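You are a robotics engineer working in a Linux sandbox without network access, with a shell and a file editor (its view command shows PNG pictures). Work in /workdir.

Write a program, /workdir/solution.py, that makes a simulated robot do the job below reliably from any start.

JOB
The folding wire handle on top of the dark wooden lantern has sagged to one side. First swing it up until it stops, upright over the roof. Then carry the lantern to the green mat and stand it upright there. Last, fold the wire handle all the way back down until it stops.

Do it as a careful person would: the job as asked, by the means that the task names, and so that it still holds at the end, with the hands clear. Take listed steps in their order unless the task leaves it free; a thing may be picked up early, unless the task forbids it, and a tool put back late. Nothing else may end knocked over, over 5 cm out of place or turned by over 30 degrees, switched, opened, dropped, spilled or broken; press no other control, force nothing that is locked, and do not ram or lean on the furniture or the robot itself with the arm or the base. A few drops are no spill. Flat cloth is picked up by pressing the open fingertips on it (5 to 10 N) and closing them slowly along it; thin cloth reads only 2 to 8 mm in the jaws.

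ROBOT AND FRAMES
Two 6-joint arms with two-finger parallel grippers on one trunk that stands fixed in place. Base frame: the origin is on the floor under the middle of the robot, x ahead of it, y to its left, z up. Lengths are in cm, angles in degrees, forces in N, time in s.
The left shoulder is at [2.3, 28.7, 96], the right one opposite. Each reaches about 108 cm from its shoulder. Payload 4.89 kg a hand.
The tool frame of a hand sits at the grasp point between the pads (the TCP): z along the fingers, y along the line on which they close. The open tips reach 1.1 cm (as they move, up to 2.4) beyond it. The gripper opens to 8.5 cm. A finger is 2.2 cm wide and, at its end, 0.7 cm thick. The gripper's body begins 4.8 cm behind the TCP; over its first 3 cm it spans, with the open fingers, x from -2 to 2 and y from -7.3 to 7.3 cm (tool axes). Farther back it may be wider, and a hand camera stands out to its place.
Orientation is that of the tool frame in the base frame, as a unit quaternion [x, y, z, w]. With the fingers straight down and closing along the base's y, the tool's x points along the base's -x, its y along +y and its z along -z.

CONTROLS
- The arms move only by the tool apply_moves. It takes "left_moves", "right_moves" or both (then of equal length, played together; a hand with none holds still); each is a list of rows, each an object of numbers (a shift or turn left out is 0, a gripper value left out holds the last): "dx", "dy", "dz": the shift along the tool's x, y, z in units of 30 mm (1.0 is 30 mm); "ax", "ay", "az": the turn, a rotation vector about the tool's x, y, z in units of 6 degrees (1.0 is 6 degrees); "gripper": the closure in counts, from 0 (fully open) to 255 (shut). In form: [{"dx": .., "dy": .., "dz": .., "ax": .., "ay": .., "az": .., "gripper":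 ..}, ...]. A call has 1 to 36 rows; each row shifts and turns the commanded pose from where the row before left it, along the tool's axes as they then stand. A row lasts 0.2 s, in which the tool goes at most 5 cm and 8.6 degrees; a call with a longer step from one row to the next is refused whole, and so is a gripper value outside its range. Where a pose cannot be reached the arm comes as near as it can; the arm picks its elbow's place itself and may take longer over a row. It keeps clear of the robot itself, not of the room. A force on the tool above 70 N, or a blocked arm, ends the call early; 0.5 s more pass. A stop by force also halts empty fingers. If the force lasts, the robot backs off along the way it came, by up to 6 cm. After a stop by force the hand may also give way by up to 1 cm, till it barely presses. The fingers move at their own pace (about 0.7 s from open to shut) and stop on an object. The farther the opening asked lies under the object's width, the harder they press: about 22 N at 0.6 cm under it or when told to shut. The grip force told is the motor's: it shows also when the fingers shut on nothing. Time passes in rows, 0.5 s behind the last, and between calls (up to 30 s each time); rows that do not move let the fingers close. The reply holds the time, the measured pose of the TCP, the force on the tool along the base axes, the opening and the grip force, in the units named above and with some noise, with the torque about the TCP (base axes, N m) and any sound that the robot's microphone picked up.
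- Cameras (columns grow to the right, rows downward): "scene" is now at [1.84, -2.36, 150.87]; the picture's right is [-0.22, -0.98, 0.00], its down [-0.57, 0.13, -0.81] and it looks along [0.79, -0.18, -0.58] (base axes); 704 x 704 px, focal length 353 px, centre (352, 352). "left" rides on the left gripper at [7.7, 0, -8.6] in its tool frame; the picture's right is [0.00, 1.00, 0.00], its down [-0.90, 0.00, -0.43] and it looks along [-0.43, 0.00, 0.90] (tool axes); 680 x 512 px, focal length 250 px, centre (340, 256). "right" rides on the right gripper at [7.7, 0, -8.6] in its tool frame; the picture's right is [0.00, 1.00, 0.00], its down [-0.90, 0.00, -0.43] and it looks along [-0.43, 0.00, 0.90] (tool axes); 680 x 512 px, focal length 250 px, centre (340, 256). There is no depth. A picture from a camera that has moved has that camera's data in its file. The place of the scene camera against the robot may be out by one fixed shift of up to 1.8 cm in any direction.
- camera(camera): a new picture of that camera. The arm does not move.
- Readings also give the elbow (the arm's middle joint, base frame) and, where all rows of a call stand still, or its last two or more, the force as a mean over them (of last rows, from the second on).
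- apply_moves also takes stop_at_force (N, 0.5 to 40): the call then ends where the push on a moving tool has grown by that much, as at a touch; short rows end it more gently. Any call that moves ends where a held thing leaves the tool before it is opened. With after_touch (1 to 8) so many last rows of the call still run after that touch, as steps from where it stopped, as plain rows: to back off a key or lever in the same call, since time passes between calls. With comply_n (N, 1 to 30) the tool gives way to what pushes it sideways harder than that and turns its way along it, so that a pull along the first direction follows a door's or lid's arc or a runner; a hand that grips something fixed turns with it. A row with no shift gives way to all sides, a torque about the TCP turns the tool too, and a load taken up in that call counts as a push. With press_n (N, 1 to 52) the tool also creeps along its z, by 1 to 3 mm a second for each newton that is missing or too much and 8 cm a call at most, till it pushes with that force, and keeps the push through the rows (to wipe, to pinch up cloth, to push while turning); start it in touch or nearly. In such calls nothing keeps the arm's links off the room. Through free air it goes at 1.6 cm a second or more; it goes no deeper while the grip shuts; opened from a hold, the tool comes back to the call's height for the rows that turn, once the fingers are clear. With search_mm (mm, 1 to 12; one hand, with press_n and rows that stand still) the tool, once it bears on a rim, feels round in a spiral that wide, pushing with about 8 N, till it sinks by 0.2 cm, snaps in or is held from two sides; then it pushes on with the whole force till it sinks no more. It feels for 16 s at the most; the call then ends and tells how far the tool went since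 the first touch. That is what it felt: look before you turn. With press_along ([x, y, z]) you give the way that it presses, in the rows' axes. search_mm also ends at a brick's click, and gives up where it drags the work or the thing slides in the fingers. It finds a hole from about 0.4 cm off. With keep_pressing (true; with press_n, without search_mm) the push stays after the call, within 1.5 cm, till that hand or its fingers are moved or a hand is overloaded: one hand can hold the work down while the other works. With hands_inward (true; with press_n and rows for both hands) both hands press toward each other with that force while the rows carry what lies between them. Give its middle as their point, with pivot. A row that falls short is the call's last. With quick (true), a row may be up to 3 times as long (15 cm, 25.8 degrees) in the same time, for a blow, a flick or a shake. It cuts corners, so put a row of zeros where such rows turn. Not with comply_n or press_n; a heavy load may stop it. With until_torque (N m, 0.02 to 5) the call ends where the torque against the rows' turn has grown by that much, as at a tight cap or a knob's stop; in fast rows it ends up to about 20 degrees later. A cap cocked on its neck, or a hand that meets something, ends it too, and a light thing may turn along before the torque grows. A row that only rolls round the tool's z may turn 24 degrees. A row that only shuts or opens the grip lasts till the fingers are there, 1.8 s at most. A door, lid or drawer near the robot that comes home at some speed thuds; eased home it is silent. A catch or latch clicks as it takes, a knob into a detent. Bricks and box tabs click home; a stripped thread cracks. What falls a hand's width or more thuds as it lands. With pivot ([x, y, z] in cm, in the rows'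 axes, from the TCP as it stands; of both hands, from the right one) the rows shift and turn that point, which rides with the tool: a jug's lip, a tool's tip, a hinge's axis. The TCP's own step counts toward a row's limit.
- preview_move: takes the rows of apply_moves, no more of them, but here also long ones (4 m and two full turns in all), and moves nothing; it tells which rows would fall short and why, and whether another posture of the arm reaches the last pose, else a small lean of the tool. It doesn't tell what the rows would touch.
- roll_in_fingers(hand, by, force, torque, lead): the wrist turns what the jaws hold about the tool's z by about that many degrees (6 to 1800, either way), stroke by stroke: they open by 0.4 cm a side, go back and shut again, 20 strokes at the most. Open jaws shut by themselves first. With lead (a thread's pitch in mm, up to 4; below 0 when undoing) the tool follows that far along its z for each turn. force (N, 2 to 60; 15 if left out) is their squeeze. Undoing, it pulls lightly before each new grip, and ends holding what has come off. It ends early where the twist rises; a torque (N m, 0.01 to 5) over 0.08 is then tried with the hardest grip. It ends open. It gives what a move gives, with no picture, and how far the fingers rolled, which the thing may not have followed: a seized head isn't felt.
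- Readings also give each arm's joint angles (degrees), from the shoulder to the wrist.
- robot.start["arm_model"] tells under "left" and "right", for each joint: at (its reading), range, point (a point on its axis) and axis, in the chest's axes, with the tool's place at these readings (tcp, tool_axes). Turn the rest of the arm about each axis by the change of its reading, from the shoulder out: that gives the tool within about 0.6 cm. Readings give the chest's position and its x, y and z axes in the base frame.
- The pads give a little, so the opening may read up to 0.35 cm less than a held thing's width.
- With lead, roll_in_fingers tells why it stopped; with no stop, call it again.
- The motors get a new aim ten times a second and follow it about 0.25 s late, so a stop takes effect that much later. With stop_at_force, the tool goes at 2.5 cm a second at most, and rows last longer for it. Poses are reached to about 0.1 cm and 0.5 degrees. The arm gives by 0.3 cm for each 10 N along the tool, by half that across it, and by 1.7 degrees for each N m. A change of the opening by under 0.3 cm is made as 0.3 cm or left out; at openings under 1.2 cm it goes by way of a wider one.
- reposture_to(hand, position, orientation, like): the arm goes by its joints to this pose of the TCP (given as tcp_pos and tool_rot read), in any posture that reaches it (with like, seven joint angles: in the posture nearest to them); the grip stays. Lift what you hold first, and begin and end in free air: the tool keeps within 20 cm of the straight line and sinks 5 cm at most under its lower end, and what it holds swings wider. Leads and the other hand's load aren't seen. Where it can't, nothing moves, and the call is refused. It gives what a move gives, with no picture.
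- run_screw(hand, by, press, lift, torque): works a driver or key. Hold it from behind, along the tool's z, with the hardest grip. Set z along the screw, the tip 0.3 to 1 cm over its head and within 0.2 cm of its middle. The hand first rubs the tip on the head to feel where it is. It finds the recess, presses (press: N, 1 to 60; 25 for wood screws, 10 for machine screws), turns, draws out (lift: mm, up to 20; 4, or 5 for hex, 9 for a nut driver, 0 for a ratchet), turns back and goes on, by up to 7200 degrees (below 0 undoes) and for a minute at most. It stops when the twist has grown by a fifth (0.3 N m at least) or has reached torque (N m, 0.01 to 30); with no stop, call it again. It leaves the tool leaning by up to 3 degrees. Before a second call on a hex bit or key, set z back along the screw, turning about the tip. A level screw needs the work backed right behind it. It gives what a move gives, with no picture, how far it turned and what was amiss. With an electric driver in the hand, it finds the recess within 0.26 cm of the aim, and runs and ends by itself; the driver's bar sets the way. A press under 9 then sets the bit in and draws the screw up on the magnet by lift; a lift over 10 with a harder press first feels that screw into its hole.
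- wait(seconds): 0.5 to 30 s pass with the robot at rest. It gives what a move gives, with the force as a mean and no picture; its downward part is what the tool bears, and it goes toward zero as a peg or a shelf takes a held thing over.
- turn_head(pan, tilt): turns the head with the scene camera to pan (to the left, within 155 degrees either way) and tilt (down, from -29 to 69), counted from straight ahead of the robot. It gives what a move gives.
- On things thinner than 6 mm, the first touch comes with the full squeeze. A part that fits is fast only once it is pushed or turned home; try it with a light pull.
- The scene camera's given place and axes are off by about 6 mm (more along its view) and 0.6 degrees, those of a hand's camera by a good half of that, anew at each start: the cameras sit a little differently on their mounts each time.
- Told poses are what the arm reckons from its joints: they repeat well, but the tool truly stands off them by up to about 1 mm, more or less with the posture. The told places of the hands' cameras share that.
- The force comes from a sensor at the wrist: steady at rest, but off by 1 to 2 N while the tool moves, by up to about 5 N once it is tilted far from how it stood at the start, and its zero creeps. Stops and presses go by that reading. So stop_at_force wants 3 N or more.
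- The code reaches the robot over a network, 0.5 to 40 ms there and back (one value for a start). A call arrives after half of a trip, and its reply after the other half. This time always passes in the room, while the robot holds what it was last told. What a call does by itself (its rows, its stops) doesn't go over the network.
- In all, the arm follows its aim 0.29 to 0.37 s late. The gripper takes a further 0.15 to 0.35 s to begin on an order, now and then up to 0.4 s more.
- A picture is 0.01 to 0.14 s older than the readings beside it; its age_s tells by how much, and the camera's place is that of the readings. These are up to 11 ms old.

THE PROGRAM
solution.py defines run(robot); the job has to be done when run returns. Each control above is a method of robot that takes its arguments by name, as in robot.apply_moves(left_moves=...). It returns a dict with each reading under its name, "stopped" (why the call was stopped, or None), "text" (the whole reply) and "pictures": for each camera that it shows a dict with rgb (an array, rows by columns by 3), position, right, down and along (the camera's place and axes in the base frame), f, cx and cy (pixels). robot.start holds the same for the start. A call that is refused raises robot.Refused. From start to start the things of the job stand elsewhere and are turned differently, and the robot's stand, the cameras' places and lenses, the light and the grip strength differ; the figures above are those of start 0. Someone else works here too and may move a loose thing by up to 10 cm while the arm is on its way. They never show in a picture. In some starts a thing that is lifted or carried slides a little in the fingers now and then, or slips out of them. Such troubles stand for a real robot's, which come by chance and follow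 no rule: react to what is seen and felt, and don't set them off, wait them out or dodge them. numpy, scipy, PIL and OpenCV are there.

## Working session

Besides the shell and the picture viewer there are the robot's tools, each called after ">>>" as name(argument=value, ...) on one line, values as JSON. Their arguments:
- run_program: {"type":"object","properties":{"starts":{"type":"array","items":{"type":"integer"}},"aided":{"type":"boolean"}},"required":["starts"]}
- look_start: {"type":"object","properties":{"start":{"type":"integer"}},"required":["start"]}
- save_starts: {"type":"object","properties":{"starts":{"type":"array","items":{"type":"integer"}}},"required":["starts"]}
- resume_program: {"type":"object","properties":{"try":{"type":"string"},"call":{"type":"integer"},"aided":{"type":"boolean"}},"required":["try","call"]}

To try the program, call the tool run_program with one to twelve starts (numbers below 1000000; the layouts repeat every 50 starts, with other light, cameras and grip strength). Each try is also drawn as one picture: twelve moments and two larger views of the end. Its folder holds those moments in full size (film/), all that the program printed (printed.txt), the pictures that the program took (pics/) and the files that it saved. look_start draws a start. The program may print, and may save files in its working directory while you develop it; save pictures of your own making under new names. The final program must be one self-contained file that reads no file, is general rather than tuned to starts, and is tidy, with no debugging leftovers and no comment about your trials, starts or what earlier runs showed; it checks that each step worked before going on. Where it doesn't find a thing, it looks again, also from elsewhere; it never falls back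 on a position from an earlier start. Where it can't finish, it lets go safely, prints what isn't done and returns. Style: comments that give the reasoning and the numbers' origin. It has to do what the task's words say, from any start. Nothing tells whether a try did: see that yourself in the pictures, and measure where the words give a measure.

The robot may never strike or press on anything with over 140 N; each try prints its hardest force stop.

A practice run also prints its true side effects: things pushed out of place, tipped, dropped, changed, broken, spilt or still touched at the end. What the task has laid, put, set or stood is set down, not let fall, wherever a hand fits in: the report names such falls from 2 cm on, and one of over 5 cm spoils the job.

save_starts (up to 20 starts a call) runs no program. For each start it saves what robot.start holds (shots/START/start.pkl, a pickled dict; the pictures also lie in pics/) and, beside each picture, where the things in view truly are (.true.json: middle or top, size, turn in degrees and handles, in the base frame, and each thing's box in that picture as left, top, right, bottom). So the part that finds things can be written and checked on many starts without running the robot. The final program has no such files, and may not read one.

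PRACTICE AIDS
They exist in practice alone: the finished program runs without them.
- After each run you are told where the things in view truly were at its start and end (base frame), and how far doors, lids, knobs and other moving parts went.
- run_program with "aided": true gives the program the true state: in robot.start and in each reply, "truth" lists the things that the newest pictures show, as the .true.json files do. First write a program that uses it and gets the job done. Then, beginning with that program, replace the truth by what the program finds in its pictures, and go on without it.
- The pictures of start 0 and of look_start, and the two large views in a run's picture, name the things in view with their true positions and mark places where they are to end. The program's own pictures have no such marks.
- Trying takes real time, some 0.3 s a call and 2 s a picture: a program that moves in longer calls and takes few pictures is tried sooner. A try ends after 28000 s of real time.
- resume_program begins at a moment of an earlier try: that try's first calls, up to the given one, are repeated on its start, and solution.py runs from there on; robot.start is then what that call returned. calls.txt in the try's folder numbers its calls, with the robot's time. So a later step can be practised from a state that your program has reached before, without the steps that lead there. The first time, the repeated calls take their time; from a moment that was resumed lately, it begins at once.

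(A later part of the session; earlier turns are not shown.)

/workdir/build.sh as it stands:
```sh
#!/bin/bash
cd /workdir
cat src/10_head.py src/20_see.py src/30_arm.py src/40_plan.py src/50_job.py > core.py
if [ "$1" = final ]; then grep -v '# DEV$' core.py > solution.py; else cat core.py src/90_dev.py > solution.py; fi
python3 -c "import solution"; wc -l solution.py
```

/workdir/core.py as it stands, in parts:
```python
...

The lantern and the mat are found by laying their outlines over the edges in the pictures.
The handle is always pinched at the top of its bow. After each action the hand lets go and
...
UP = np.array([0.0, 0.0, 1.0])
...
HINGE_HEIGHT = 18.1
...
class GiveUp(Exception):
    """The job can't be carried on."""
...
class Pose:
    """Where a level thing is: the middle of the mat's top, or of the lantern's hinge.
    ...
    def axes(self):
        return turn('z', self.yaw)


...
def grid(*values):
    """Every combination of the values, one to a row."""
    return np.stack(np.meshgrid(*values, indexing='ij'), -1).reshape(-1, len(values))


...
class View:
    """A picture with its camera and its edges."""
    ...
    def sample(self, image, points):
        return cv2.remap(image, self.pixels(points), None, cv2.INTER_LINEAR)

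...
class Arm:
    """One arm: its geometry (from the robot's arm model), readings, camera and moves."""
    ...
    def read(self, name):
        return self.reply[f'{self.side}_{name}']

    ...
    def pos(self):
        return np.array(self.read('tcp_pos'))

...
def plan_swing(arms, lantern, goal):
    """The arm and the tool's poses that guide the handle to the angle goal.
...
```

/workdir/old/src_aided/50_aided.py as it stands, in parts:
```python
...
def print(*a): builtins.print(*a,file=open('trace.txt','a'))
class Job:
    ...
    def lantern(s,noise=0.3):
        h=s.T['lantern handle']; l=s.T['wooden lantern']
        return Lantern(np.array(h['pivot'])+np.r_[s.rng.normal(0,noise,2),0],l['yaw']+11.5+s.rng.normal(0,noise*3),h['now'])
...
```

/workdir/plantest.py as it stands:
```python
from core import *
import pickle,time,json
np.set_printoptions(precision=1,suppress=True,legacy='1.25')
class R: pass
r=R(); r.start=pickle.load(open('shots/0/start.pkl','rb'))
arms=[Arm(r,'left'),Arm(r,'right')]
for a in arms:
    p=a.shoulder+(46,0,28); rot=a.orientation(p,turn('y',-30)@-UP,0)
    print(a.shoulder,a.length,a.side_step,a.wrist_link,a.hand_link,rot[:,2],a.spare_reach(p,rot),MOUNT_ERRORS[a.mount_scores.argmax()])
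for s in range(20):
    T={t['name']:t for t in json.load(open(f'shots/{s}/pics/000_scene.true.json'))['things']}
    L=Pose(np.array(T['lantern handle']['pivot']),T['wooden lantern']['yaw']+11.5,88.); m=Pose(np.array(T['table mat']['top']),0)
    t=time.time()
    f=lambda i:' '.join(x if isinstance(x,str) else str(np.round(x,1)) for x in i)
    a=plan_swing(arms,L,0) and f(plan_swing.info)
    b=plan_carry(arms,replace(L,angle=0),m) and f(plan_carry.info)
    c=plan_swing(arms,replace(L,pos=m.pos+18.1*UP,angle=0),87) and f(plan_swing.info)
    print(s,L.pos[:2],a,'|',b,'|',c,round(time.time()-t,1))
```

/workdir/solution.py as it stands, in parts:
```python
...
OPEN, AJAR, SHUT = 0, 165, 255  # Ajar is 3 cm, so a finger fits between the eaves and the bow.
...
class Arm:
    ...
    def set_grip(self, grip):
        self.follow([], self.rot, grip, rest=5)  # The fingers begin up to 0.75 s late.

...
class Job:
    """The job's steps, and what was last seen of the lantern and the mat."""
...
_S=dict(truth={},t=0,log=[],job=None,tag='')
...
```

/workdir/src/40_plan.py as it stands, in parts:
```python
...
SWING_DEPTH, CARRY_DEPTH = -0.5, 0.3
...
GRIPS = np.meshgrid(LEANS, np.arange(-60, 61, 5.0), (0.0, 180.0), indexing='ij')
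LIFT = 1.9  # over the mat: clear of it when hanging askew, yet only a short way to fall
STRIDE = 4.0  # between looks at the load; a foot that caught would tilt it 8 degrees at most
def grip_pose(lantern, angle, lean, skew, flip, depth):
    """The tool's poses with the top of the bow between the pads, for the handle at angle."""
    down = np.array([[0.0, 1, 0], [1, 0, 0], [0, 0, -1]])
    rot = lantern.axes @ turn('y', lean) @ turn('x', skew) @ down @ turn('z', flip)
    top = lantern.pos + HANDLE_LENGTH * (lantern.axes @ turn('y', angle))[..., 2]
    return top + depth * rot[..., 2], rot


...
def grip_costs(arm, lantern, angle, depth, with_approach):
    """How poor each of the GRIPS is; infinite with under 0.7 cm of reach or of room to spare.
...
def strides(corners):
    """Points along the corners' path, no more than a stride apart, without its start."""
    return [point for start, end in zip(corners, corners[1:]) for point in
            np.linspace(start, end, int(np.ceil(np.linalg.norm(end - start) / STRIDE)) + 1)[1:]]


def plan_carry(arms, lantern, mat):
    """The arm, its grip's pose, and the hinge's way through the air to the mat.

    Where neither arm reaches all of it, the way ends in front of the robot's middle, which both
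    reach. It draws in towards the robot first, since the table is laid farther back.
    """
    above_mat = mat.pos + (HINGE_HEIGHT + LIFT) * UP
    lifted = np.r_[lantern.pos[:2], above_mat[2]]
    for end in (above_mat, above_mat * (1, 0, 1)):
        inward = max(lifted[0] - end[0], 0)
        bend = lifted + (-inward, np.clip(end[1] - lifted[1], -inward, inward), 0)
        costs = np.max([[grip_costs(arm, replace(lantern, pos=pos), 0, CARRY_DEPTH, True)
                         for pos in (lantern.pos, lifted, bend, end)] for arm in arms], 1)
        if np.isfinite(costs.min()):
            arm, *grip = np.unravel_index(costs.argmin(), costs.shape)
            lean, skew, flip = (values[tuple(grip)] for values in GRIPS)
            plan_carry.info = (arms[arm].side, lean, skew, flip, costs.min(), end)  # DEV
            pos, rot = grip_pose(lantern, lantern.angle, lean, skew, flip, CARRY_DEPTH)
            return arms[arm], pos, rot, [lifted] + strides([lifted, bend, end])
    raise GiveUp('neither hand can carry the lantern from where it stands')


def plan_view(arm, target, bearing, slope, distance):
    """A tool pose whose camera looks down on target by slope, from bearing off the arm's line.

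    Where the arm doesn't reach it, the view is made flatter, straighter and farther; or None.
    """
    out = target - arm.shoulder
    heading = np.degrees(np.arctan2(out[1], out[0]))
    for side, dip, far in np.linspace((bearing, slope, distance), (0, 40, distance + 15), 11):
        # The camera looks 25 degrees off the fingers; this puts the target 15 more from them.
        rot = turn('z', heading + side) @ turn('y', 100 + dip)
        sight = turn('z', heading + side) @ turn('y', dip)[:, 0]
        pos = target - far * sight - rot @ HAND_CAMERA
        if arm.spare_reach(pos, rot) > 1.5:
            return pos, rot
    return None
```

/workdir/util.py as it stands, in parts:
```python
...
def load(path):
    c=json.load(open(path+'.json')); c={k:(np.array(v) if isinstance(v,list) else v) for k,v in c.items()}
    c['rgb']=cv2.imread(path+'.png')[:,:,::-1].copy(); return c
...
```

```bash
cd /workdir && export OMP_NUM_THREADS=1 OPENBLAS_NUM_THREADS=1 && python3 plantest.py && cat > t19.py <<'E'
from core import *
import json
for s in range(20):
    T={t['name']:t for t in json.load(open(f'shots/{s}/pics/000_scene.true.json'))['things']}
    L=Pose(np.array(T['lantern handle']['pivot']),T['wooden lantern']['yaw']+11.5,88.)
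    top=L.pos+12.27*L.axes[:,0]
    print(s,L.pos[:2],round((L.yaw+180)%360-180),top[:2].round(1),round(np.linalg.norm(top[:2]-(2.3,28.7)),1),T['table mat']['top'][:2], T['lantern handle']['now'])
E
python3 t19.py
```

```text
[ 6. 42. 96.] 81.69894461521704 -13.399320000000001 10.003857498995 24.200000479014427 [ 0.5  0.  -0.9] 32.12818300589155 [ 0.3  0.4 -0.2]
[  6. -42.  96.] 81.69382982280035 13.395779000000001 10.004164817544831 24.209013512746935 [ 0.5  0.  -0.9] 32.117927482648206 [ 0.4  0.  -0.8]
0 [81.3  1.8] right 30.0 -5.0 20.0 180.0 0.6 | right 10.0 15.0 180.0 0.2 [ 83.  -25.   95.6] | right -25.0 25.0 5.0 180.0 0.3 2.6
1 [81.5 27.7] left 25.0 -10.0 -5.0 0.0 0.3 | left 35.0 -10.0 0.0 0.7 [ 80.6 -17.4  95.6] | right -25.0 25.0 -5.0 0.0 0.2 2.5
2 [82.   1.6] right 5.0 -30.0 -15.0 0.0 0.5 | right 0.0 -20.0 0.0 0.3 [ 79.8 -25.3  95.6] | right -25.0 25.0 -5.0 0.0 0.2 2.5
3 [76.  27.6] left -5.0 -25.0 0.0 180.0 0.7 | right -35.0 25.0 180.0 1.3 [ 74.2 -34.8  95.6] | right -30.0 0.0 0.0 180.0 0.7 2.6
4 [91.4 28.1] left -10.0 -30.0 15.0 180.0 0.7 | left -45.0 10.0 180.0 1.1 [ 83.  -20.   95.6] | right -25.0 15.0 5.0 180.0 0.3 2.6
5 [76.7 17.8] left 25.0 -10.0 -5.0 0.0 0.3 | left 20.0 -10.0 0.0 0.3 [ 74.9 -14.7  95.6] | right -25.0 25.0 0.0 0.0 0.2 2.6
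6 [86.6 17.5] left 25.0 -15.0 15.0 180.0 0.4 | right 50.0 10.0 180.0 1.3 [ 83.  -25.   95.6] | right -5.0 30.0 10.0 180.0 0.4 2.6
7 [72.9 23.9] left 25.0 -25.0 0.0 180.0 0.3 | left 0.0 25.0 180.0 0.5 [ 78.  -15.   95.6] | right 0.0 30.0 5.0 180.0 0.5 2.6
8 [81.2 28.3] left 5.0 -30.0 -5.0 0.0 0.4 | left 0.0 -35.0 0.0 0.8 [ 83.  -15.   95.6] | right -30.0 -15.0 -5.0 0.0 0.7 2.6
9 [77.6 11.5] right 0.0 -30.0 20.0 180.0 0.7 | right -10.0 20.0 180.0 0.4 [ 78.  -20.   95.6] | right -30.0 5.0 5.0 180.0 0.5 2.5
10 [71.9 22.8] left 0.0 -30.0 0.0 180.0 0.7 | left -20.0 0.0 0.0 0.5 [ 75.9 -10.   95.6] | right -30.0 -10.0 0.0 180.0 0.7 2.5
11 [76.7 22.6] left 25.0 -20.0 -5.0 0.0 0.3 | left 30.0 -15.0 0.0 0.6 [ 74.1 -24.1  95.6] | right -25.0 25.0 0.0 0.0 0.2 2.5
12 [97.3 22.2] left 30.0 15.0 20.0 180.0 1.0 | left 25.0 20.0 180.0 0.6 [84.3 -0.  95.6] | right 0.0 30.0 5.0 180.0 0.5 3.5
13 [74.9 13.9] left 25.0 -25.0 0.0 180.0 0.2 | right 20.0 10.0 180.0 0.3 [ 78.  -20.   95.6] | right -10.0 25.0 5.0 180.0 0.3 2.5
14 [81.2 24.5] left -10.0 -30.0 0.0 0.0 0.9 | left -25.0 -10.0 0.0 0.7 [ 81.1 -10.7  95.6] | right -30.0 -15.0 5.0 180.0 0.9 2.5
15 [77.3 21.8] left 30.0 -5.0 0.0 180.0 0.5 | right 35.0 -10.0 180.0 1.0 [ 78.  -25.   95.6] | right 0.0 30.0 0.0 180.0 0.6 2.5
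16 [78.6  4.9] left 25.0 5.0 5.0 180.0 0.7 | right 20.0 0.0 0.0 0.5 [ 81.4 -24.5  95.6] | right 0.0 30.0 -5.0 0.0 0.8 2.5
17 [85.2 25.6] left -5.0 -25.0 -10.0 0.0 0.6 | left 0.0 -25.0 0.0 0.5 [ 80.2 -11.6  95.6] | left -25.0 10.0 -25.0 0.0 0.7 2.4
18 [84.4 10.9] right 25.0 -25.0 30.0 180.0 0.8 | left -35.0 5.0 180.0 0.7 [ 83.  -15.   95.6] | right -30.0 5.0 10.0 180.0 0.4 2.4
19 [77.3 16. ] left 15.0 -25.0 5.0 180.0 0.3 | right 25.0 15.0 180.0 0.4 [ 83.  -20.   95.6] | right -15.0 25.0 10.0 180.0 0.3 2.5
0 [81.3  1.8] -84 [ 82.5 -10.4] 89.2 [83.0, -25.0] 88.0
1 [81.5 27.7] 104 [78.4 39.6] 76.9 [80.6, -17.4] 88.0
2 [82.   1.6] 110 [77.7 13.1] 77.0 [79.8, -25.3] 88.0
3 [76.  27.6] -8 [88.2 26. ] 85.9 [74.2, -34.8] 88.0
4 [91.4 28.1] -68 [95.9 16.7] 94.4 [83.0, -20.0] 88.0
5 [76.7 17.8] 108 [72.8 29.4] 70.5 [74.9, -14.7] 88.0
6 [86.6 17.5] -118 [80.7  6.7] 81.5 [83.0, -25.0] 88.0
7 [72.9 23.9] -132 [64.8 14.7] 64.0 [78.0, -15.0] 88.0
8 [81.2 28.3] 52 [88.7 38. ] 86.9 [83.0, -15.0] 88.0
9 [77.6 11.5] -38 [87.3  4. ] 88.5 [78.0, -20.0] 88.0
10 [71.9 22.8] -8 [84.1 21.2] 82.1 [75.9, -10.0] 88.0
11 [76.7 22.6] 104 [73.6 34.5] 71.6 [74.1, -24.1] 88.0
12 [97.3 22.2] -140 [87.8 14.4] 86.7 [84.3, -36.1] 88.0
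13 [74.9 13.9] -106 [71.4  2.1] 74.0 [78.0, -20.0] 88.0
14 [81.2 24.5] -2 [93.5 24.2] 91.3 [81.1, -10.7] 88.0
15 [77.3 21.8] -160 [65.8 17.5] 64.5 [78.0, -25.0] 88.0
16 [78.6  4.9] -180 [66.3  4.8] 68.3 [81.4, -24.5] 88.0
17 [85.2 25.6] 44 [94.  34.2] 91.8 [80.2, -11.6] 88.0
18 [84.4 10.9] -52 [92.   1.3] 93.8 [83.0, -15.0] 88.0
19 [77.3 16. ] -88 [77.6  3.7] 79.4 [83.0, -20.0] 88.0
```

```bash
cd /workdir && export OMP_NUM_THREADS=1 OPENBLAS_NUM_THREADS=1 && cat > t20.py <<'E'
import core
from core import *
import pickle,sys
np.set_printoptions(precision=1,suppress=True,legacy='1.25')
class R: pass
r=R(); r.start=pickle.load(open('shots/0/start.pkl','rb'))
arms=[Arm(r,'left'),Arm(r,'right')]
M=int(sys.argv[1])
core.LEANS=np.arange(-M,M+1,5.); core.GRIPS=np.meshgrid(core.LEANS,core.LEANS,(0.,180.),indexing='ij')
f=lambda i:' '.join(x if isinstance(x,str) else str(np.round(x,1)) for x in i)
for y in (5,25):
  for yaw in (0,30,60,-30,-60,90):
    last=None
    for x in range(92,112,2):
        try: plan_swing(arms,Pose(np.r_[x,y,93.1],yaw,88.),0); last=(x,f(plan_swing.info))
        except GiveUp: break
    print(y,yaw,last)
E
(python3 t20.py 60 > o1.txt & python3 t20.py 85 > o2.txt; wait); paste o1.txt o2.txt
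```

```text
5 0 None	5 0 None
5 30 (94, 'left -15.0 -50.0 -35.0 0.0 2.7')	5 30 (94, 'left -15.0 -45.0 -35.0 0.0 2.7')
5 60 (104, 'left 0.0 -35.0 -55.0 0.0 4.3')	5 60 (104, 'left 0.0 -40.0 -55.0 0.0 4.3')
5 -30 (94, 'right -25.0 -45.0 45.0 180.0 3.9')	5 -30 (94, 'right -25.0 -40.0 45.0 180.0 3.8')
5 -60 (100, 'right 10.0 -25.0 55.0 180.0 3.7')	5 -60 (100, 'right 5.0 -25.0 55.0 180.0 3.7')
5 90 (106, 'left 35.0 30.0 -50.0 0.0 3.3')	5 90 (106, 'left 40.0 30.0 -50.0 0.0 3.2')
25 0 (92, 'left -25.0 -35.0 -10.0 180.0 2.2')	25 0 (92, 'left -25.0 -40.0 -10.0 180.0 2.2')
25 30 (98, 'left -20.0 -50.0 -35.0 0.0 3.0')	25 30 (98, 'left -20.0 -55.0 -35.0 0.0 3.1')
25 60 (106, 'left 0.0 -35.0 -55.0 0.0 3.6')	25 60 (106, 'left 0.0 -50.0 -55.0 0.0 3.7')
25 -30 (94, 'left -25.0 -35.0 25.0 180.0 2.7')	25 -30 (94, 'left -25.0 -55.0 25.0 180.0 2.6')
25 -60 (100, 'left -25.0 -35.0 35.0 180.0 2.7')	25 -60 (100, 'left -25.0 -55.0 30.0 180.0 2.7')
25 90 (110, 'left 30.0 0.0 -55.0 0.0 2.9')	25 90 (110, 'left 35.0 5.0 -55.0 0.0 2.9')
```

```bash
cd /workdir && export OMP_NUM_THREADS=1 OPENBLAS_NUM_THREADS=1 && cat > t21.py <<'E'
from core import *
import json
for s in range(20):
    TT=json.load(open(f'shots/{s}/pics/000_scene.true.json'))['things']
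    T={t['name']:t for t in TT}
    if s==0: print(TT)
    L=np.array(T['lantern handle']['pivot']); m=np.array(T['table mat']['top']); L[2]=m[2]
    inward=max(L[0]-m[0],0); bend=L+(-inward,np.clip(m[1]-L[1],-inward,inward),0)
    way=np.vstack([np.linspace(L,bend,50),np.linspace(bend,m,50)])[:,:2]
    out=[]
    for t in TT:
        if t['name'] in('lantern handle','wooden lantern','table mat','candle stub'): continue
        p=np.array(t.get('centre',t.get('middle',t.get('top',t.get('pivot')))))
        if p.ndim==0 or p[2]<74 or max(t.get('size',[0]))>60: continue
        d=np.linalg.norm(way-p[:2],axis=1); out.append((round(d.min()-max(t['size'][:2])/2,1),t['name'],p[:2].tolist(),t['size'][2],int(d.argmin())))
    print(s,L[:2],m[:2],[(float(a),*b) for a,*b in sorted(out)[:2]])
E
python3 t21.py
```

```text
[{'name': 'lantern handle', 'centre': [82.0, -5.2, 93.4], 'handles': [[82.5, -10.4, 93.6]], 'moves': 'turns', 'axis': [0.99, 0.1, 0.0], 'pivot': [81.3, 1.8, 93.1], 'now': 88.0, 'shut_open': [0.0, 88.0], 'box': [276, 341, 317, 372]}, {'name': 'wooden lantern', 'centre': [81.7, 1.7, 85.6], 'size': [12.9, 15.2, 21.2], 'yaw': -96.0, 'tilt': 0, 'foot_top_z': [75.0, 96.2], 'box': [246, 343, 302, 424]}, {'name': 'table mat', 'top': [83.0, -25.0, 75.6], 'size': [23.2, 17.2], 'yaw': -90.0}]
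0 [81.3  1.8] [ 83. -25.] []
1 [81.5 27.7] [ 80.6 -17.4] []
2 [82.   1.6] [ 79.8 -25.3] []
3 [76.  27.6] [ 74.2 -34.8] []
4 [91.4 28.1] [ 83. -20.] []
5 [76.7 17.8] [ 74.9 -14.7] []
6 [86.6 17.5] [ 83. -25.] []
7 [72.9 23.9] [ 78. -15.] []
8 [81.2 28.3] [ 83. -15.] []Traceback (most recent call last):
  File "/workdir/t21.py", line 15, in <module>
    d=np.linalg.norm(way-p[:2],axis=1); out.append((round(d.min()-max(t['size'][:2])/2,1),t['name'],p[:2].tolist(),t['size'][2],int(d.argmin())))
                                                                      ~^^^^^^^^
KeyError: 'size'
```

View /workdir/shots/12/pics/000_scene.png

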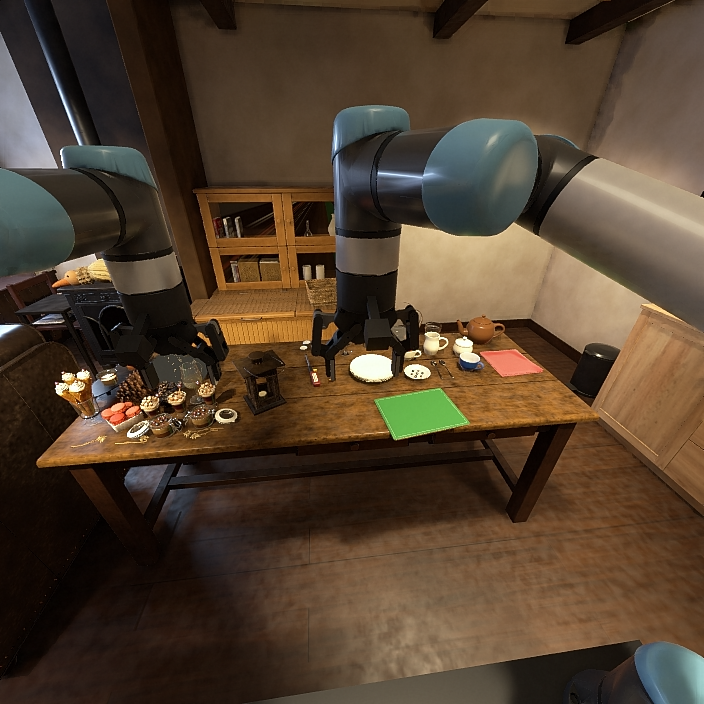

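```bash
cd /workdir && export OMP_NUM_THREADS=1 OPENBLAS_NUM_THREADS=1 && cat > t21.py <<'E'
from core import *
import json,pickle
tiles=[]
for s in range(20):
    TT=json.load(open(f'shots/{s}/pics/000_scene.true.json'))['things']
    T={t['name']:t for t in TT}
    st=pickle.load(open(f'shots/{s}/start.pkl','rb')); v=View(st['pictures']['scene'])
    L=np.array(T['lantern handle']['pivot']); m=np.array(T['table mat']['top']); L[2]=m[2]
    inward=max(L[0]-m[0],0); bend=L+(-inward,np.clip(m[1]-L[1],-inward,inward),0)
    xs,ys=np.arange(125,62,-1/3.),np.arange(60,-60,-1/3.)
    tab=grid(xs,ys,[75]).reshape(len(xs),len(ys),3)
    im=v.sample(v.rgb,tab); im=(255*(im/255.)**.7).astype(np.uint8)
    P=lambda p:(int((60-p[1])*3),int((125-p[0])*3))
    cv2.line(im,P(L),P(bend),(255,0,255)); cv2.line(im,P(bend),P(m),(255,0,255))
    for p in (L,bend,m): cv2.circle(im,P(p),27,(255,0,255))
    cv2.putText(im,str(s),(3,180),0,.6,(255,255,255),2); tiles.append(im)
cv2.imwrite('pics/routes.png',np.vstack([np.hstack(tiles[i:i+4]) for i in range(0,20,4)])[...,::-1])
E
python3 t21.py
```

```text
(no output)
```

View /workdir/pics/routes.png

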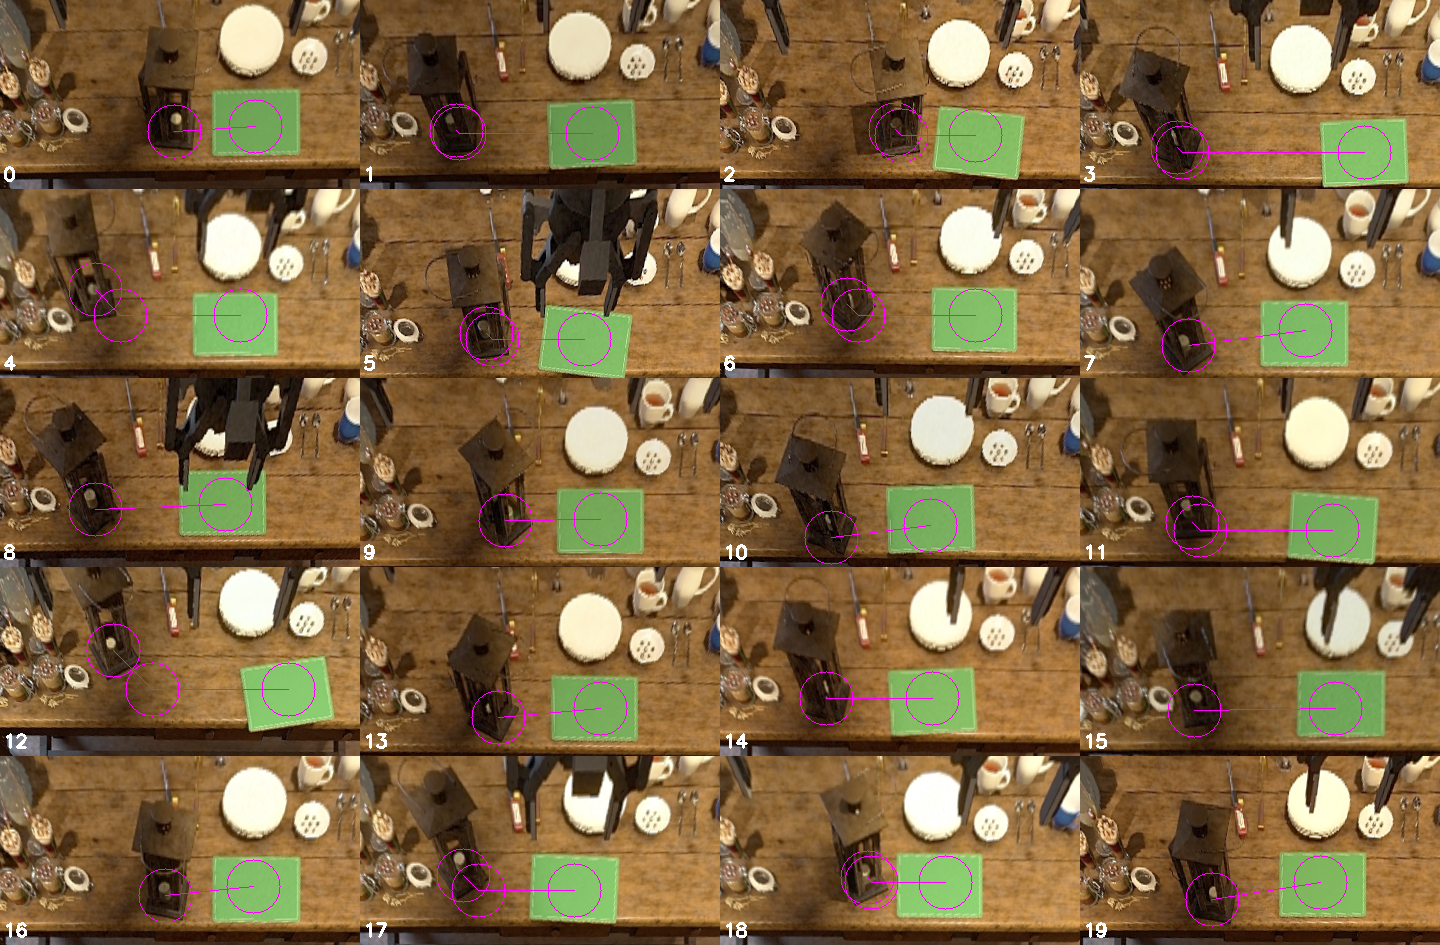

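```bash
cd /workdir && export OMP_NUM_THREADS=1 OPENBLAS_NUM_THREADS=1 && python3 - <<'E'
p='src/40_plan.py'; s=open(p).read()
a=s.index('def plan_carry'); b=s.index('def plan_view')
s=s[:a]+'''def plan_carry(arms, lantern, mat):
    """The arm, its grip's pose, and the hinge's way through the air to the mat.

    Where no arm reaches all of it with a fair grip, the way ends in front of the robot's middle,
    for the other arm to go on from. It draws in first, since the table is laid farther back.
    """
    above_mat = mat.pos + (HINGE_HEIGHT + LIFT) * UP
    lifted = np.r_[lantern.pos[:2], above_mat[2]]
    ends = [(above_mat, 0)]
    if abs(lifted[1]) > 2 * STRIDE and lifted[1] * above_mat[1] < 0:
        ends.append((above_mat * (1, 0, 1), 1.5))  # A second pick-up outweighs one poor term.
    plans = []
    for end, extra in ends:
        inward = max(lifted[0] - end[0], 0)
        bend = lifted + (-inward, np.clip(end[1] - lifted[1], -inward, inward), 0)
        for arm in arms:
            costs = np.max([grip_costs(arm, replace(lantern, pos=pos), 0, CARRY_DEPTH, True)
                            for pos in (lantern.pos, lifted, bend, end)], 0)
            grip = [values.flat[costs.argmin()] for values in GRIPS]
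            plans.append((costs.min() + extra, arm, grip, [lifted, bend, end]))
    cost, arm, grip, corners = min(plans, key=lambda plan: plan[0])
    if np.isinf(cost):
        raise GiveUp('neither hand can carry the lantern from where it stands')
    plan_carry.info = (arm.side, *grip, cost, corners[-1])  # DEV
    return arm, *grip_pose(lantern, lantern.angle, *grip, CARRY_DEPTH), [lifted] + strides(corners)


'''+s[b:]
open(p,'w').write(s)
E
./build.sh; (python3 plantest.py > o1.txt & python3 plantest2.py 5 > o2.txt; wait); cat o1.txt o2.txt
```

```text
856 solution.py
[ 6. 42. 96.] 81.69894461521704 -13.399320000000001 10.003857498995 24.200000479014427 [ 0.5  0.  -0.9] 32.12818300589155 [ 0.3  0.4 -0.2]
[  6. -42.  96.] 81.69382982280035 13.395779000000001 10.004164817544831 24.209013512746935 [ 0.5  0.  -0.9] 32.117927482648206 [ 0.4  0.  -0.8]
0 [81.3  1.8] right 30.0 -5.0 20.0 180.0 0.6 | right 10.0 15.0 180.0 0.2 [ 83.  -25.   95.6] | right -25.0 25.0 5.0 180.0 0.3 3.6
1 [81.5 27.7] left 25.0 -10.0 -5.0 0.0 0.3 | left 35.0 -10.0 0.0 0.7 [ 80.6 -17.4  95.6] | right -25.0 25.0 -5.0 0.0 0.2 4.6
2 [82.   1.6] right 5.0 -30.0 -15.0 0.0 0.5 | right 0.0 -20.0 0.0 0.3 [ 79.8 -25.3  95.6] | right -25.0 25.0 -5.0 0.0 0.2 3.7
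3 [76.  27.6] left -5.0 -25.0 0.0 180.0 0.7 | right -35.0 25.0 180.0 1.3 [ 74.2 -34.8  95.6] | right -30.0 0.0 0.0 180.0 0.7 4.5
4 [91.4 28.1] left -10.0 -30.0 15.0 180.0 0.7 | left -45.0 10.0 180.0 1.1 [ 83.  -20.   95.6] | right -25.0 15.0 5.0 180.0 0.3 4.7
5 [76.7 17.8] left 25.0 -10.0 -5.0 0.0 0.3 | left 20.0 -10.0 0.0 0.3 [ 74.9 -14.7  95.6] | right -25.0 25.0 0.0 0.0 0.2 4.6
6 [86.6 17.5] left 25.0 -15.0 15.0 180.0 0.4 | right 50.0 10.0 180.0 1.3 [ 83.  -25.   95.6] | right -5.0 30.0 10.0 180.0 0.4 4.5
7 [72.9 23.9] left 25.0 -25.0 0.0 180.0 0.3 | left 0.0 25.0 180.0 0.5 [ 78.  -15.   95.6] | right 0.0 30.0 5.0 180.0 0.5 4.7
8 [81.2 28.3] left 5.0 -30.0 -5.0 0.0 0.4 | left 0.0 -35.0 0.0 0.8 [ 83.  -15.   95.6] | right -30.0 -15.0 -5.0 0.0 0.7 4.6
9 [77.6 11.5] right 0.0 -30.0 20.0 180.0 0.7 | right -10.0 20.0 180.0 0.4 [ 78.  -20.   95.6] | right -30.0 5.0 5.0 180.0 0.5 5.0
10 [71.9 22.8] left 0.0 -30.0 0.0 180.0 0.7 | left -20.0 0.0 0.0 0.5 [ 75.9 -10.   95.6] | right -30.0 -10.0 0.0 180.0 0.7 5.5
11 [76.7 22.6] left 25.0 -20.0 -5.0 0.0 0.3 | left 30.0 -15.0 0.0 0.6 [ 74.1 -24.1  95.6] | right -25.0 25.0 0.0 0.0 0.2 5.1
12 [97.3 22.2] left 30.0 15.0 20.0 180.0 1.0 | left 25.0 20.0 180.0 2.1 [84.3 -0.  95.6] | right 0.0 30.0 5.0 180.0 0.5 5.1
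13 [74.9 13.9] left 25.0 -25.0 0.0 180.0 0.2 | right 20.0 10.0 180.0 0.3 [ 78.  -20.   95.6] | right -10.0 25.0 5.0 180.0 0.3 5.1
14 [81.2 24.5] left -10.0 -30.0 0.0 0.0 0.9 | left -25.0 -10.0 0.0 0.7 [ 81.1 -10.7  95.6] | right -30.0 -15.0 5.0 180.0 0.9 5.1
15 [77.3 21.8] left 30.0 -5.0 0.0 180.0 0.5 | right 35.0 -10.0 180.0 1.0 [ 78.  -25.   95.6] | right 0.0 30.0 0.0 180.0 0.6 5.1
16 [78.6  4.9] left 25.0 5.0 5.0 180.0 0.7 | right 20.0 0.0 0.0 0.5 [ 81.4 -24.5  95.6] | right 0.0 30.0 -5.0 0.0 0.8 3.7
17 [85.2 25.6] left -5.0 -25.0 -10.0 0.0 0.6 | left 0.0 -25.0 0.0 0.5 [ 80.2 -11.6  95.6] | left -25.0 10.0 -25.0 0.0 0.7 5.4
18 [84.4 10.9] right 25.0 -25.0 30.0 180.0 0.8 | left -35.0 5.0 180.0 0.7 [ 83.  -15.   95.6] | right -30.0 5.0 10.0 180.0 0.4 5.3
19 [77.3 16. ] left 15.0 -25.0 5.0 180.0 0.3 | right 25.0 15.0 180.0 0.4 [ 83.  -20.   95.6] | right -15.0 25.0 10.0 180.0 0.3 5.7
[99.  28.1] 6 [ 77.7 -42.1] NONE | left -30.0 -5.0 0.0 2.3 hx 1 relay | right -25.0 -5.0 0.0 0.0 0.7 hx -0 
[93.5  4.6] -23 [ 91.5 -11.7] NONE | right -35.0 30.0 180.0 1.3 hx 5 | right -35.0 -20.0 25.0 180.0 1.7 hx 4 
[100.4  11.1] -3 [ 85.5 -41.8] NONE | left -45.0 -10.0 0.0 2.7 hx 2 relay | right -30.0 -15.0 5.0 0.0 0.9 hx -1 
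[101.3   4.3] 142 [ 89.4 -43.3] left 35.0 50.0 -5.0 0.0 1.7 hx 1 | right 45.0 -55.0 0.0 4.5 hx 7 | right 10.0 30.0 -5.0 0.0 0.7 hx 1 
[95.5 -5. ] 1 [ 80.7 -36.7] NONE | right -35.0 10.0 180.0 1.0 hx 2 | right -30.0 -10.0 0.0 0.0 0.8 hx -0 
[103.9  35.7] 81 [ 88.2 -38.5] left 15.0 -25.0 -40.0 0.0 1.3 hx 2 | left -5.0 -40.0 0.0 2.6 hx 8 relay | right -25.0 10.0 -10.0 0.0 0.3 hx 2 
[104.5   8. ] -35 [ 72.  -28.9] NONE | left -60.0 10.0 180.0 2.5 hx 1 | right -25.0 15.0 5.0 180.0 0.4 hx 1 
[103.4  31.5] -7 [ 81.1 -20. ] NONE | left -45.0 -5.0 0.0 1.3 hx 1 | right -30.0 -10.0 5.0 180.0 0.8 hx 1 
[104.4   7.1] -20 [ 77.2 -42.3] NONE | NONE | right -30.0 0.0 5.0 180.0 0.7 hx 1 
[102.1   4.9] 40 [ 90.4 -40.3] NONE | NONE | right -30.0 -15.0 -10.0 0.0 0.9 hx 2 
[103.1   0.5] -46 [ 91.  -39.9] NONE | right -40.0 55.0 180.0 4.6 hx 8 | right -30.0 -15.0 10.0 180.0 0.8 hx 2 
[94.6  5.7] -7 [ 77.  -11.9] NONE | left -35.0 -5.0 0.0 0.9 hx 1 | right -30.0 -10.0 0.0 180.0 0.7 hx -0 
[104.2  -2.1] 9 [ 75.7 -29.4] NONE | right -60.0 15.0 180.0 4.2 hx 2 | right -30.0 0.0 0.0 0.0 0.7 hx 0 
[99.1 22.3] -4 [ 85.1 -34.6] NONE | left -35.0 0.0 0.0 2.3 hx -0 relay | right -30.0 -15.0 5.0 0.0 0.9 hx -1 
```

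```bash
cd /workdir && export OMP_NUM_THREADS=1 OPENBLAS_NUM_THREADS=1 && python3 - <<'E'
p='src/40_plan.py'; s=open(p).read()
s=s.replace('''    ends = [(above_mat, 0)]
    if abs(lifted[1]) > 2 * STRIDE and lifted[1] * above_mat[1] < 0:
        ends.append((above_mat * (1, 0, 1), 1.5))  # A second pick-up outweighs one poor term.
''','''    ends = [(above_mat, 0)]
    if np.linalg.norm(lifted - above_mat) > abs(above_mat[1]) + STRIDE:
        ends.append((above_mat * (1, 0, 1), 1.5))  # A second pick-up outweighs one poor term.
''')
open(p,'w').write(s)
E
cat > src/95_inject.py <<'E'


# ==== DEV fault injection (tests of the recovery code only)
_MODE={82.0:'lantern',76.0:'mat',76.7:'drop_edge',72.9:'drop',77.6:'lantern2',71.9:'mat2',74.9:'down_edge',77.3:'lantern3'}
def _mode(j):
    if 'mode' not in _S: _S['mode']=_MODE.get([t for t in j.robot.start['truth'] if t['name']=='lantern handle'][0]['pivot'][0]); _S['n']={}
    return _S['mode']
def _count(k): _S['n'][k]=_S['n'].get(k,0)+1; return _S['n'][k]
_sw,_ca,_be=Job.swing,Job.carry,Job.bear
def _off(j,d): T('INJECT lantern off',d); j.lantern=replace(j.lantern,pos=j.lantern.pos+d)
def _swing(j,goal):
    m=_mode(j); first=_count(('swing',goal==0))==1
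    if first and m=='lantern': _off(j,(-6,7,0))
    if first and m=='lantern2': _off(j,(2,-2,0))
    if first and m=='lantern3': _off(j,(9,0,0))
    _sw(j,goal)
def _carry(j):
    m=_mode(j); first=_count('carry')==1
    if first and m=='lantern': _off(j,(7,7,0))
    if first and m=='lantern2': _off(j,(0,4.5,0))
    if first and m=='lantern3': _off(j,(8,5,0))
    if first and m in('mat','mat2'): T('INJECT mat off'); j.mat=replace(j.mat,pos=j.mat.pos+((6,7,0) if m=='mat' else (5,-8,0)))
    _ca(j)
def _bear(j,arm,way,lantern,length):
    m=_mode(j)
    if _count('bear')==1 and m in('drop','drop_edge','down_edge'):
        k=3 if m=='drop' else int(np.argmin([abs(p[1]-j.mat.pos[1]-17) for p in way]))+1
        lantern=_be(j,arm,way[:k],lantern,length); T('INJECT',m)
        if m=='down_edge' or lantern is None: return None
        arm.set_grip(AJAR); arm.set_grip(SHUT)
        return _be(j,arm,way[k:],lantern,length)
    return _be(j,arm,way,lantern,length)
Job.swing,Job.carry,Job.bear=_swing,_carry,_bear
E
./build.sh; cat src/95_inject.py >> solution.py; python3 -c "import solution"
```

```text
856 solution.py
```

>>> run_program(starts=[52,53,105,107,109,60,63,65], aided=true)

```text
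start 52: the program ran to its end; ended at 244 s after 122 calls; force stops 0; side effects: none; picture: runs/010_start52/film.png
truly, at the start (base frame, cm): lantern handle middle [79.5, 8.2, 93.4], turned to 88.0 degrees (shut 0.0, open 88.0); wooden lantern middle [81.6, 1.5, 85.6], turned 99.0 degrees; table mat top [79.8, -25.3, 75.6], turned 84.0 degrees
truly, at the end (base frame, cm): lantern handle middle [77.3, -18.2, 94.0], turned to 88.0 degrees (shut 0.0, open 88.0); wooden lantern middle [79.6, -24.7, 86.2], turned 102.0 degrees; table mat top [79.8, -25.3, 75.6], turned 84.0 degrees
truly, parts that move: lantern handle turns from 0 (shut) to 88 (open) degrees: 88 at the start, -4.4 to 88 on the way, 88 at the end; lantern door turns from 0 (shut) to 120 (open) degrees: 19 at the start, 17.6 to 19 on the way, 17.6 at the end; mousse jar lid turns from 0 (shut) to 215 (open) degrees: 196.1 at the start, 196.1 to 196.1 on the way, 196.1 at the end; mousse jar clasp turns from 0 (shut) to 140 (open) degrees: 139.5 at the start, 139.5 to 139.5 on the way, 139.5 at the end; lighter trigger slides from 0 (shut) to 9 (open) mm: -0 at the start, -0 to -0 on the way, -0 at the end; left table drawer slides from 0 (shut) to 320 (open) mm: 0 at the start, 0 to 0 on the way, 0 at the end; lantern hook turns from 0 (shut) to 175 (open) degrees: 160 at the start, 160 to 160 on the way, 160 at the end

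start 53: the program ran to its end; ended at 290 s after 153 calls; force stops 0; side effects: none; picture: runs/010_start53/film.png
truly, at the start (base frame, cm): lantern handle middle [83.0, 26.6, 93.4], turned to 88.0 degrees (shut 0.0, open 88.0); wooden lantern middle [76.1, 28.0, 85.6], turned -19.0 degrees; table mat top [74.2, -34.8, 75.6], turned 93.0 degrees
truly, at the end (base frame, cm): lantern handle middle [81.2, -36.7, 94.0], turned to 88.0 degrees (shut 0.0, open 88.0); wooden lantern middle [74.6, -34.5, 86.2], turned -27.0 degrees; table mat top [74.2, -34.8, 75.6], turned 93.0 degrees; lantern hook middle [64.2, -34.2, 86.0], turned to 160.1 degrees (shut 0.0, open 175.0); lantern door middle [69.1, -31.5, 84.8], turned to 19.4 degrees (shut 0.0, open 120.0)
truly, parts that move: lantern handle turns from 0 (shut) to 88 (open) degrees: 88 at the start, -7.3 to 88 on the way, 88 at the end; lantern door turns from 0 (shut) to 120 (open) degrees: 19 at the start, 18.5 to 19.4 on the way, 19.4 at the end; lantern hook turns from 0 (shut) to 175 (open) degrees: 160 at the start, 160 to 160.1 on the way, 160.1 at the end; mousse jar lid turns from 0 (shut) to 215 (open) degrees: 196.1 at the start, 196.1 to 196.1 on the way, 196.1 at the end; lighter trigger slides from 0 (shut) to 9 (open) mm: -0 at the start, -0 to -0 on the way, -0 at the end; right table drawer slides from 0 (shut) to 320 (open) mm: 0 at the start, 0 to 0 on the way, 0 at the end

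start 105: the program ran to its end; ended at 279 s after 144 calls; force stops 0; side effects: none; picture: runs/010_start105/film.png
truly, at the start (base frame, cm): lantern handle middle [74.5, 24.5, 93.4], turned to 88.0 degrees (shut 0.0, open 88.0); wooden lantern middle [76.3, 17.7, 85.6], turned 97.0 degrees; table mat top [74.9, -14.7, 75.6], turned 83.0 degrees
truly, at the end (base frame, cm): lantern handle middle [72.5, -7.2, 94.0], turned to 88.0 degrees (shut 0.0, open 88.0); wooden lantern middle [73.9, -14.1, 86.2], turned 94.0 degrees; table mat top [74.9, -14.7, 75.6], turned 83.0 degrees
truly, parts that move: lantern handle turns from 0 (shut) to 88 (open) degrees: 88 at the start, -88 to 88 on the way, 88 at the end; lantern door turns from 0 (shut) to 120 (open) degrees: 19 at the start, 11.8 to 19.1 on the way, 12.1 at the end; lantern hook turns from 0 (shut) to 175 (open) degrees: 160 at the start, 160 to 160 on the way, 160 at the end; mousse jar lid turns from 0 (shut) to 215 (open) degrees: 196.1 at the start, 196.1 to 196.1 on the way, 196.1 at the end; lighter trigger slides from 0 (shut) to 9 (open) mm: -0 at the start, -0 to -0 on the way, -0 at the end; left table drawer slides from 0 (shut) to 320 (open) mm: 0 at the start, 0 to 0 on the way, 0 at the end

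start 107: the program ran to its end; ended at 296 s after 155 calls; force stops 0; side effects: none; picture: runs/010_start107/film.png
truly, at the start (base frame, cm): lantern handle middle [68.2, 18.6, 93.4], turned to 88.0 degrees (shut 0.0, open 88.0); wooden lantern middle [73.1, 23.6, 85.6], turned -143.0 degrees; table mat top [78.0, -15.0, 75.6], turned -90.0 degrees
truly, at the end (base frame, cm): lantern handle middle [73.4, -20.8, 94.0], turned to 88.0 degrees (shut 0.0, open 88.0); wooden lantern middle [78.1, -15.6, 86.2], turned -139.0 degrees; table mat top [78.0, -15.0, 75.6], turned -90.0 degrees
truly, parts that move: lantern handle turns from 0 (shut) to 88 (open) degrees: 88 at the start, -0.2 to 88 on the way, 88 at the end; lantern door turns from 0 (shut) to 120 (open) degrees: 19 at the start, 19 to 21 on the way, 20.9 at the end; mousse jar lid turns from 0 (shut) to 215 (open) degrees: 196.1 at the start, 196.1 to 196.1 on the way, 196.1 at the end; left table drawer slides from 0 (shut) to 320 (open) mm: 0 at the start, 0 to 0 on the way, 0 at the end; lantern hook turns from 0 (shut) to 175 (open) degrees: 160 at the start, 160 to 160.1 on the way, 160.1 at the end; lighter trigger slides from 0 (shut) to 9 (open) mm: -0 at the start, -0 to -0 on the way, -0 at the end

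start 109: the program ran to its end; ended at 259 s after 124 calls; force stops 0; side effects: none; picture: runs/010_start109/film.png
truly, at the start (base frame, cm): lantern handle middle [83.2, 7.2, 93.4], turned to 88.0 degrees (shut 0.0, open 88.0); wooden lantern middle [77.9, 11.7, 85.6], turned -49.0 degrees; table mat top [78.0, -20.0, 75.6], turned -90.0 degrees; lantern hook middle [68.4, 15.8, 85.4], turned to 160.0 degrees (shut 0.0, open 175.0); lantern door middle [73.9, 16.5, 84.2], turned to 19.0 degrees (shut 0.0, open 120.0)
truly, at the end (base frame, cm): lantern handle middle [84.3, -24.8, 94.0], turned to 88.0 degrees (shut 0.0, open 88.0); wooden lantern middle [78.9, -20.4, 86.2], turned -48.0 degrees; table mat top [78.0, -20.0, 75.6], turned -90.0 degrees
truly, parts that move: lantern handle turns from 0 (shut) to 88 (open) degrees: 88 at the start, -5.4 to 88 on the way, 88 at the end; lantern hook turns from 0 (shut) to 175 (open) degrees: 160 at the start, 160 to 160 on the way, 160 at the end; lantern door turns from 0 (shut) to 120 (open) degrees: 19 at the start, 19 to 19.2 on the way, 19.1 at the end; lighter trigger slides from 0 (shut) to 9 (open) mm: -0 at the start, -0 to -0 on the way, -0 at the end; left table drawer slides from 0 (shut) to 320 (open) mm: 0 at the start, 0 to 0 on the way, 0 at the end; clip jar clasp turns from 0 (shut) to 140 (open) degrees: 0 at the start, 0 to 0 on the way, 0 at the end; mousse jar lid turns from 0 (shut) to 215 (open) degrees: 196.1 at the start, 196.1 to 196.1 on the way, 196.1 at the end

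start 60: the program ran to its end; ended at 266 s after 130 calls; force stops 0; side effects: none; picture: runs/010_start60/film.png
truly, at the start (base frame, cm): lantern handle middle [78.9, 21.9, 93.4], turned to 88.0 degrees (shut 0.0, open 88.0); wooden lantern middle [72.0, 23.2, 85.6], turned -19.0 degrees; table mat top [75.9, -10.0, 75.6], turned -87.0 degrees
truly, at the end (base frame, cm): lantern handle middle [83.1, -10.7, 94.0], turned to 88.0 degrees (shut 0.0, open 88.0); wooden lantern middle [76.2, -9.6, 86.2], turned -17.0 degrees; table mat top [75.9, -10.0, 75.6], turned -87.0 degrees
truly, parts that move: lantern handle turns from 0 (shut) to 88 (open) degrees: 88 at the start, -8.7 to 88 on the way, 88 at the end; lantern hook turns from 0 (shut) to 175 (open) degrees: 160 at the start, 160 to 160.1 on the way, 160.1 at the end; lantern door turns from 0 (shut) to 120 (open) degrees: 19 at the start, 17.6 to 19 on the way, 18.1 at the end; mousse jar lid turns from 0 (shut) to 215 (open) degrees: 196.1 at the start, 196.1 to 196.1 on the way, 196.1 at the end; lighter trigger slides from 0 (shut) to 9 (open) mm: -0 at the start, -0 to -0 on the way, -0 at the end; left table drawer slides from 0 (shut) to 320 (open) mm: 0 at the start, 0 to 0 on the way, 0 at the end

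start 63: the program ran to its end; ended at 349 s after 176 calls; force stops 0; side effects: none; picture: runs/010_start63/film.png
truly, at the start (base frame, cm): lantern handle middle [72.9, 7.1, 93.4], turned to 88.0 degrees (shut 0.0, open 88.0); wooden lantern middle [75.3, 13.7, 85.6], turned -118.0 degrees; table mat top [78.0, -20.0, 75.6], turned -90.0 degrees
truly, at the end (base frame, cm): lantern handle middle [77.4, -27.4, 94.0], turned to 88.0 degrees (shut 0.0, open 88.0); wooden lantern middle [78.8, -20.5, 86.2], turned -109.0 degrees; table mat top [78.0, -20.0, 75.6], turned -90.0 degrees
truly, parts that move: lantern handle turns from 0 (shut) to 88 (open) degrees: 88 at the start, -1.8 to 88 on the way, 88 at the end; lantern door turns from 0 (shut) to 120 (open) degrees: 19 at the start, 18.9 to 22.8 on the way, 22.8 at the end; lantern hook turns from 0 (shut) to 175 (open) degrees: 160 at the start, 160 to 160.1 on the way, 160.1 at the end; left table drawer slides from 0 (shut) to 320 (open) mm: 0 at the start, 0 to 0 on the way, 0 at the end; lighter trigger slides from 0 (shut) to 9 (open) mm: -0 at the start, -0 to -0 on the way, -0 at the end; mousse jar lid turns from 0 (shut) to 215 (open) degrees: 196.1 at the start, 196.1 to 196.1 on the way, 196.1 at the end; right table drawer slides from 0 (shut) to 320 (open) mm: 0 at the start, 0 to 0 on the way, 0 at the end

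start 65: the program ran to its end; ended at 251 s after 126 calls; force stops 0; side effects: none; picture: runs/010_start65/film.png
truly, at the start (base frame, cm): lantern handle middle [70.7, 19.3, 93.4], turned to 88.0 degrees (shut 0.0, open 88.0); wooden lantern middle [77.4, 21.4, 85.6], turned -171.0 degrees; table mat top [78.0, -25.0, 75.6], turned -90.0 degrees
truly, at the end (base frame, cm): lantern handle middle [71.5, -28.1, 94.0], turned to 88.0 degrees (shut 0.0, open 88.0); wooden lantern middle [78.1, -25.8, 86.2], turned -169.0 degrees; table mat top [78.0, -25.0, 75.6], turned -90.0 degrees
truly, parts that move: lantern handle turns from 0 (shut) to 88 (open) degrees: 88 at the start, -0.4 to 88 on the way, 88 at the end; lantern door turns from 0 (shut) to 120 (open) degrees: 19 at the start, 19 to 19.2 on the way, 19.2 at the end; mousse jar lid turns from 0 (shut) to 215 (open) degrees: 196.1 at the start, 196.1 to 196.1 on the way, 196.1 at the end; mousse jar clasp turns from 0 (shut) to 140 (open) degrees: 137.3 at the start, 137.3 to 137.3 on the way, 137.3 at the end; mousse jar clasp turns from 0 (shut) to 140 (open) degrees: 139.5 at the start, 139.5 to 139.5 on the way, 139.5 at the end; lantern hook turns from 0 (shut) to 175 (open) degrees: 160 at the start, 160 to 160.1 on the way, 160.1 at the end; lighter trigger slides from 0 (shut) to 9 (open) mm: -0 at the start, -0 to -0 on the way, -0 at the end; left table drawer slides from 0 (shut) to 320 (open) mm: 0 at the start, 0 to 0 on the way, 0 at the end
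```

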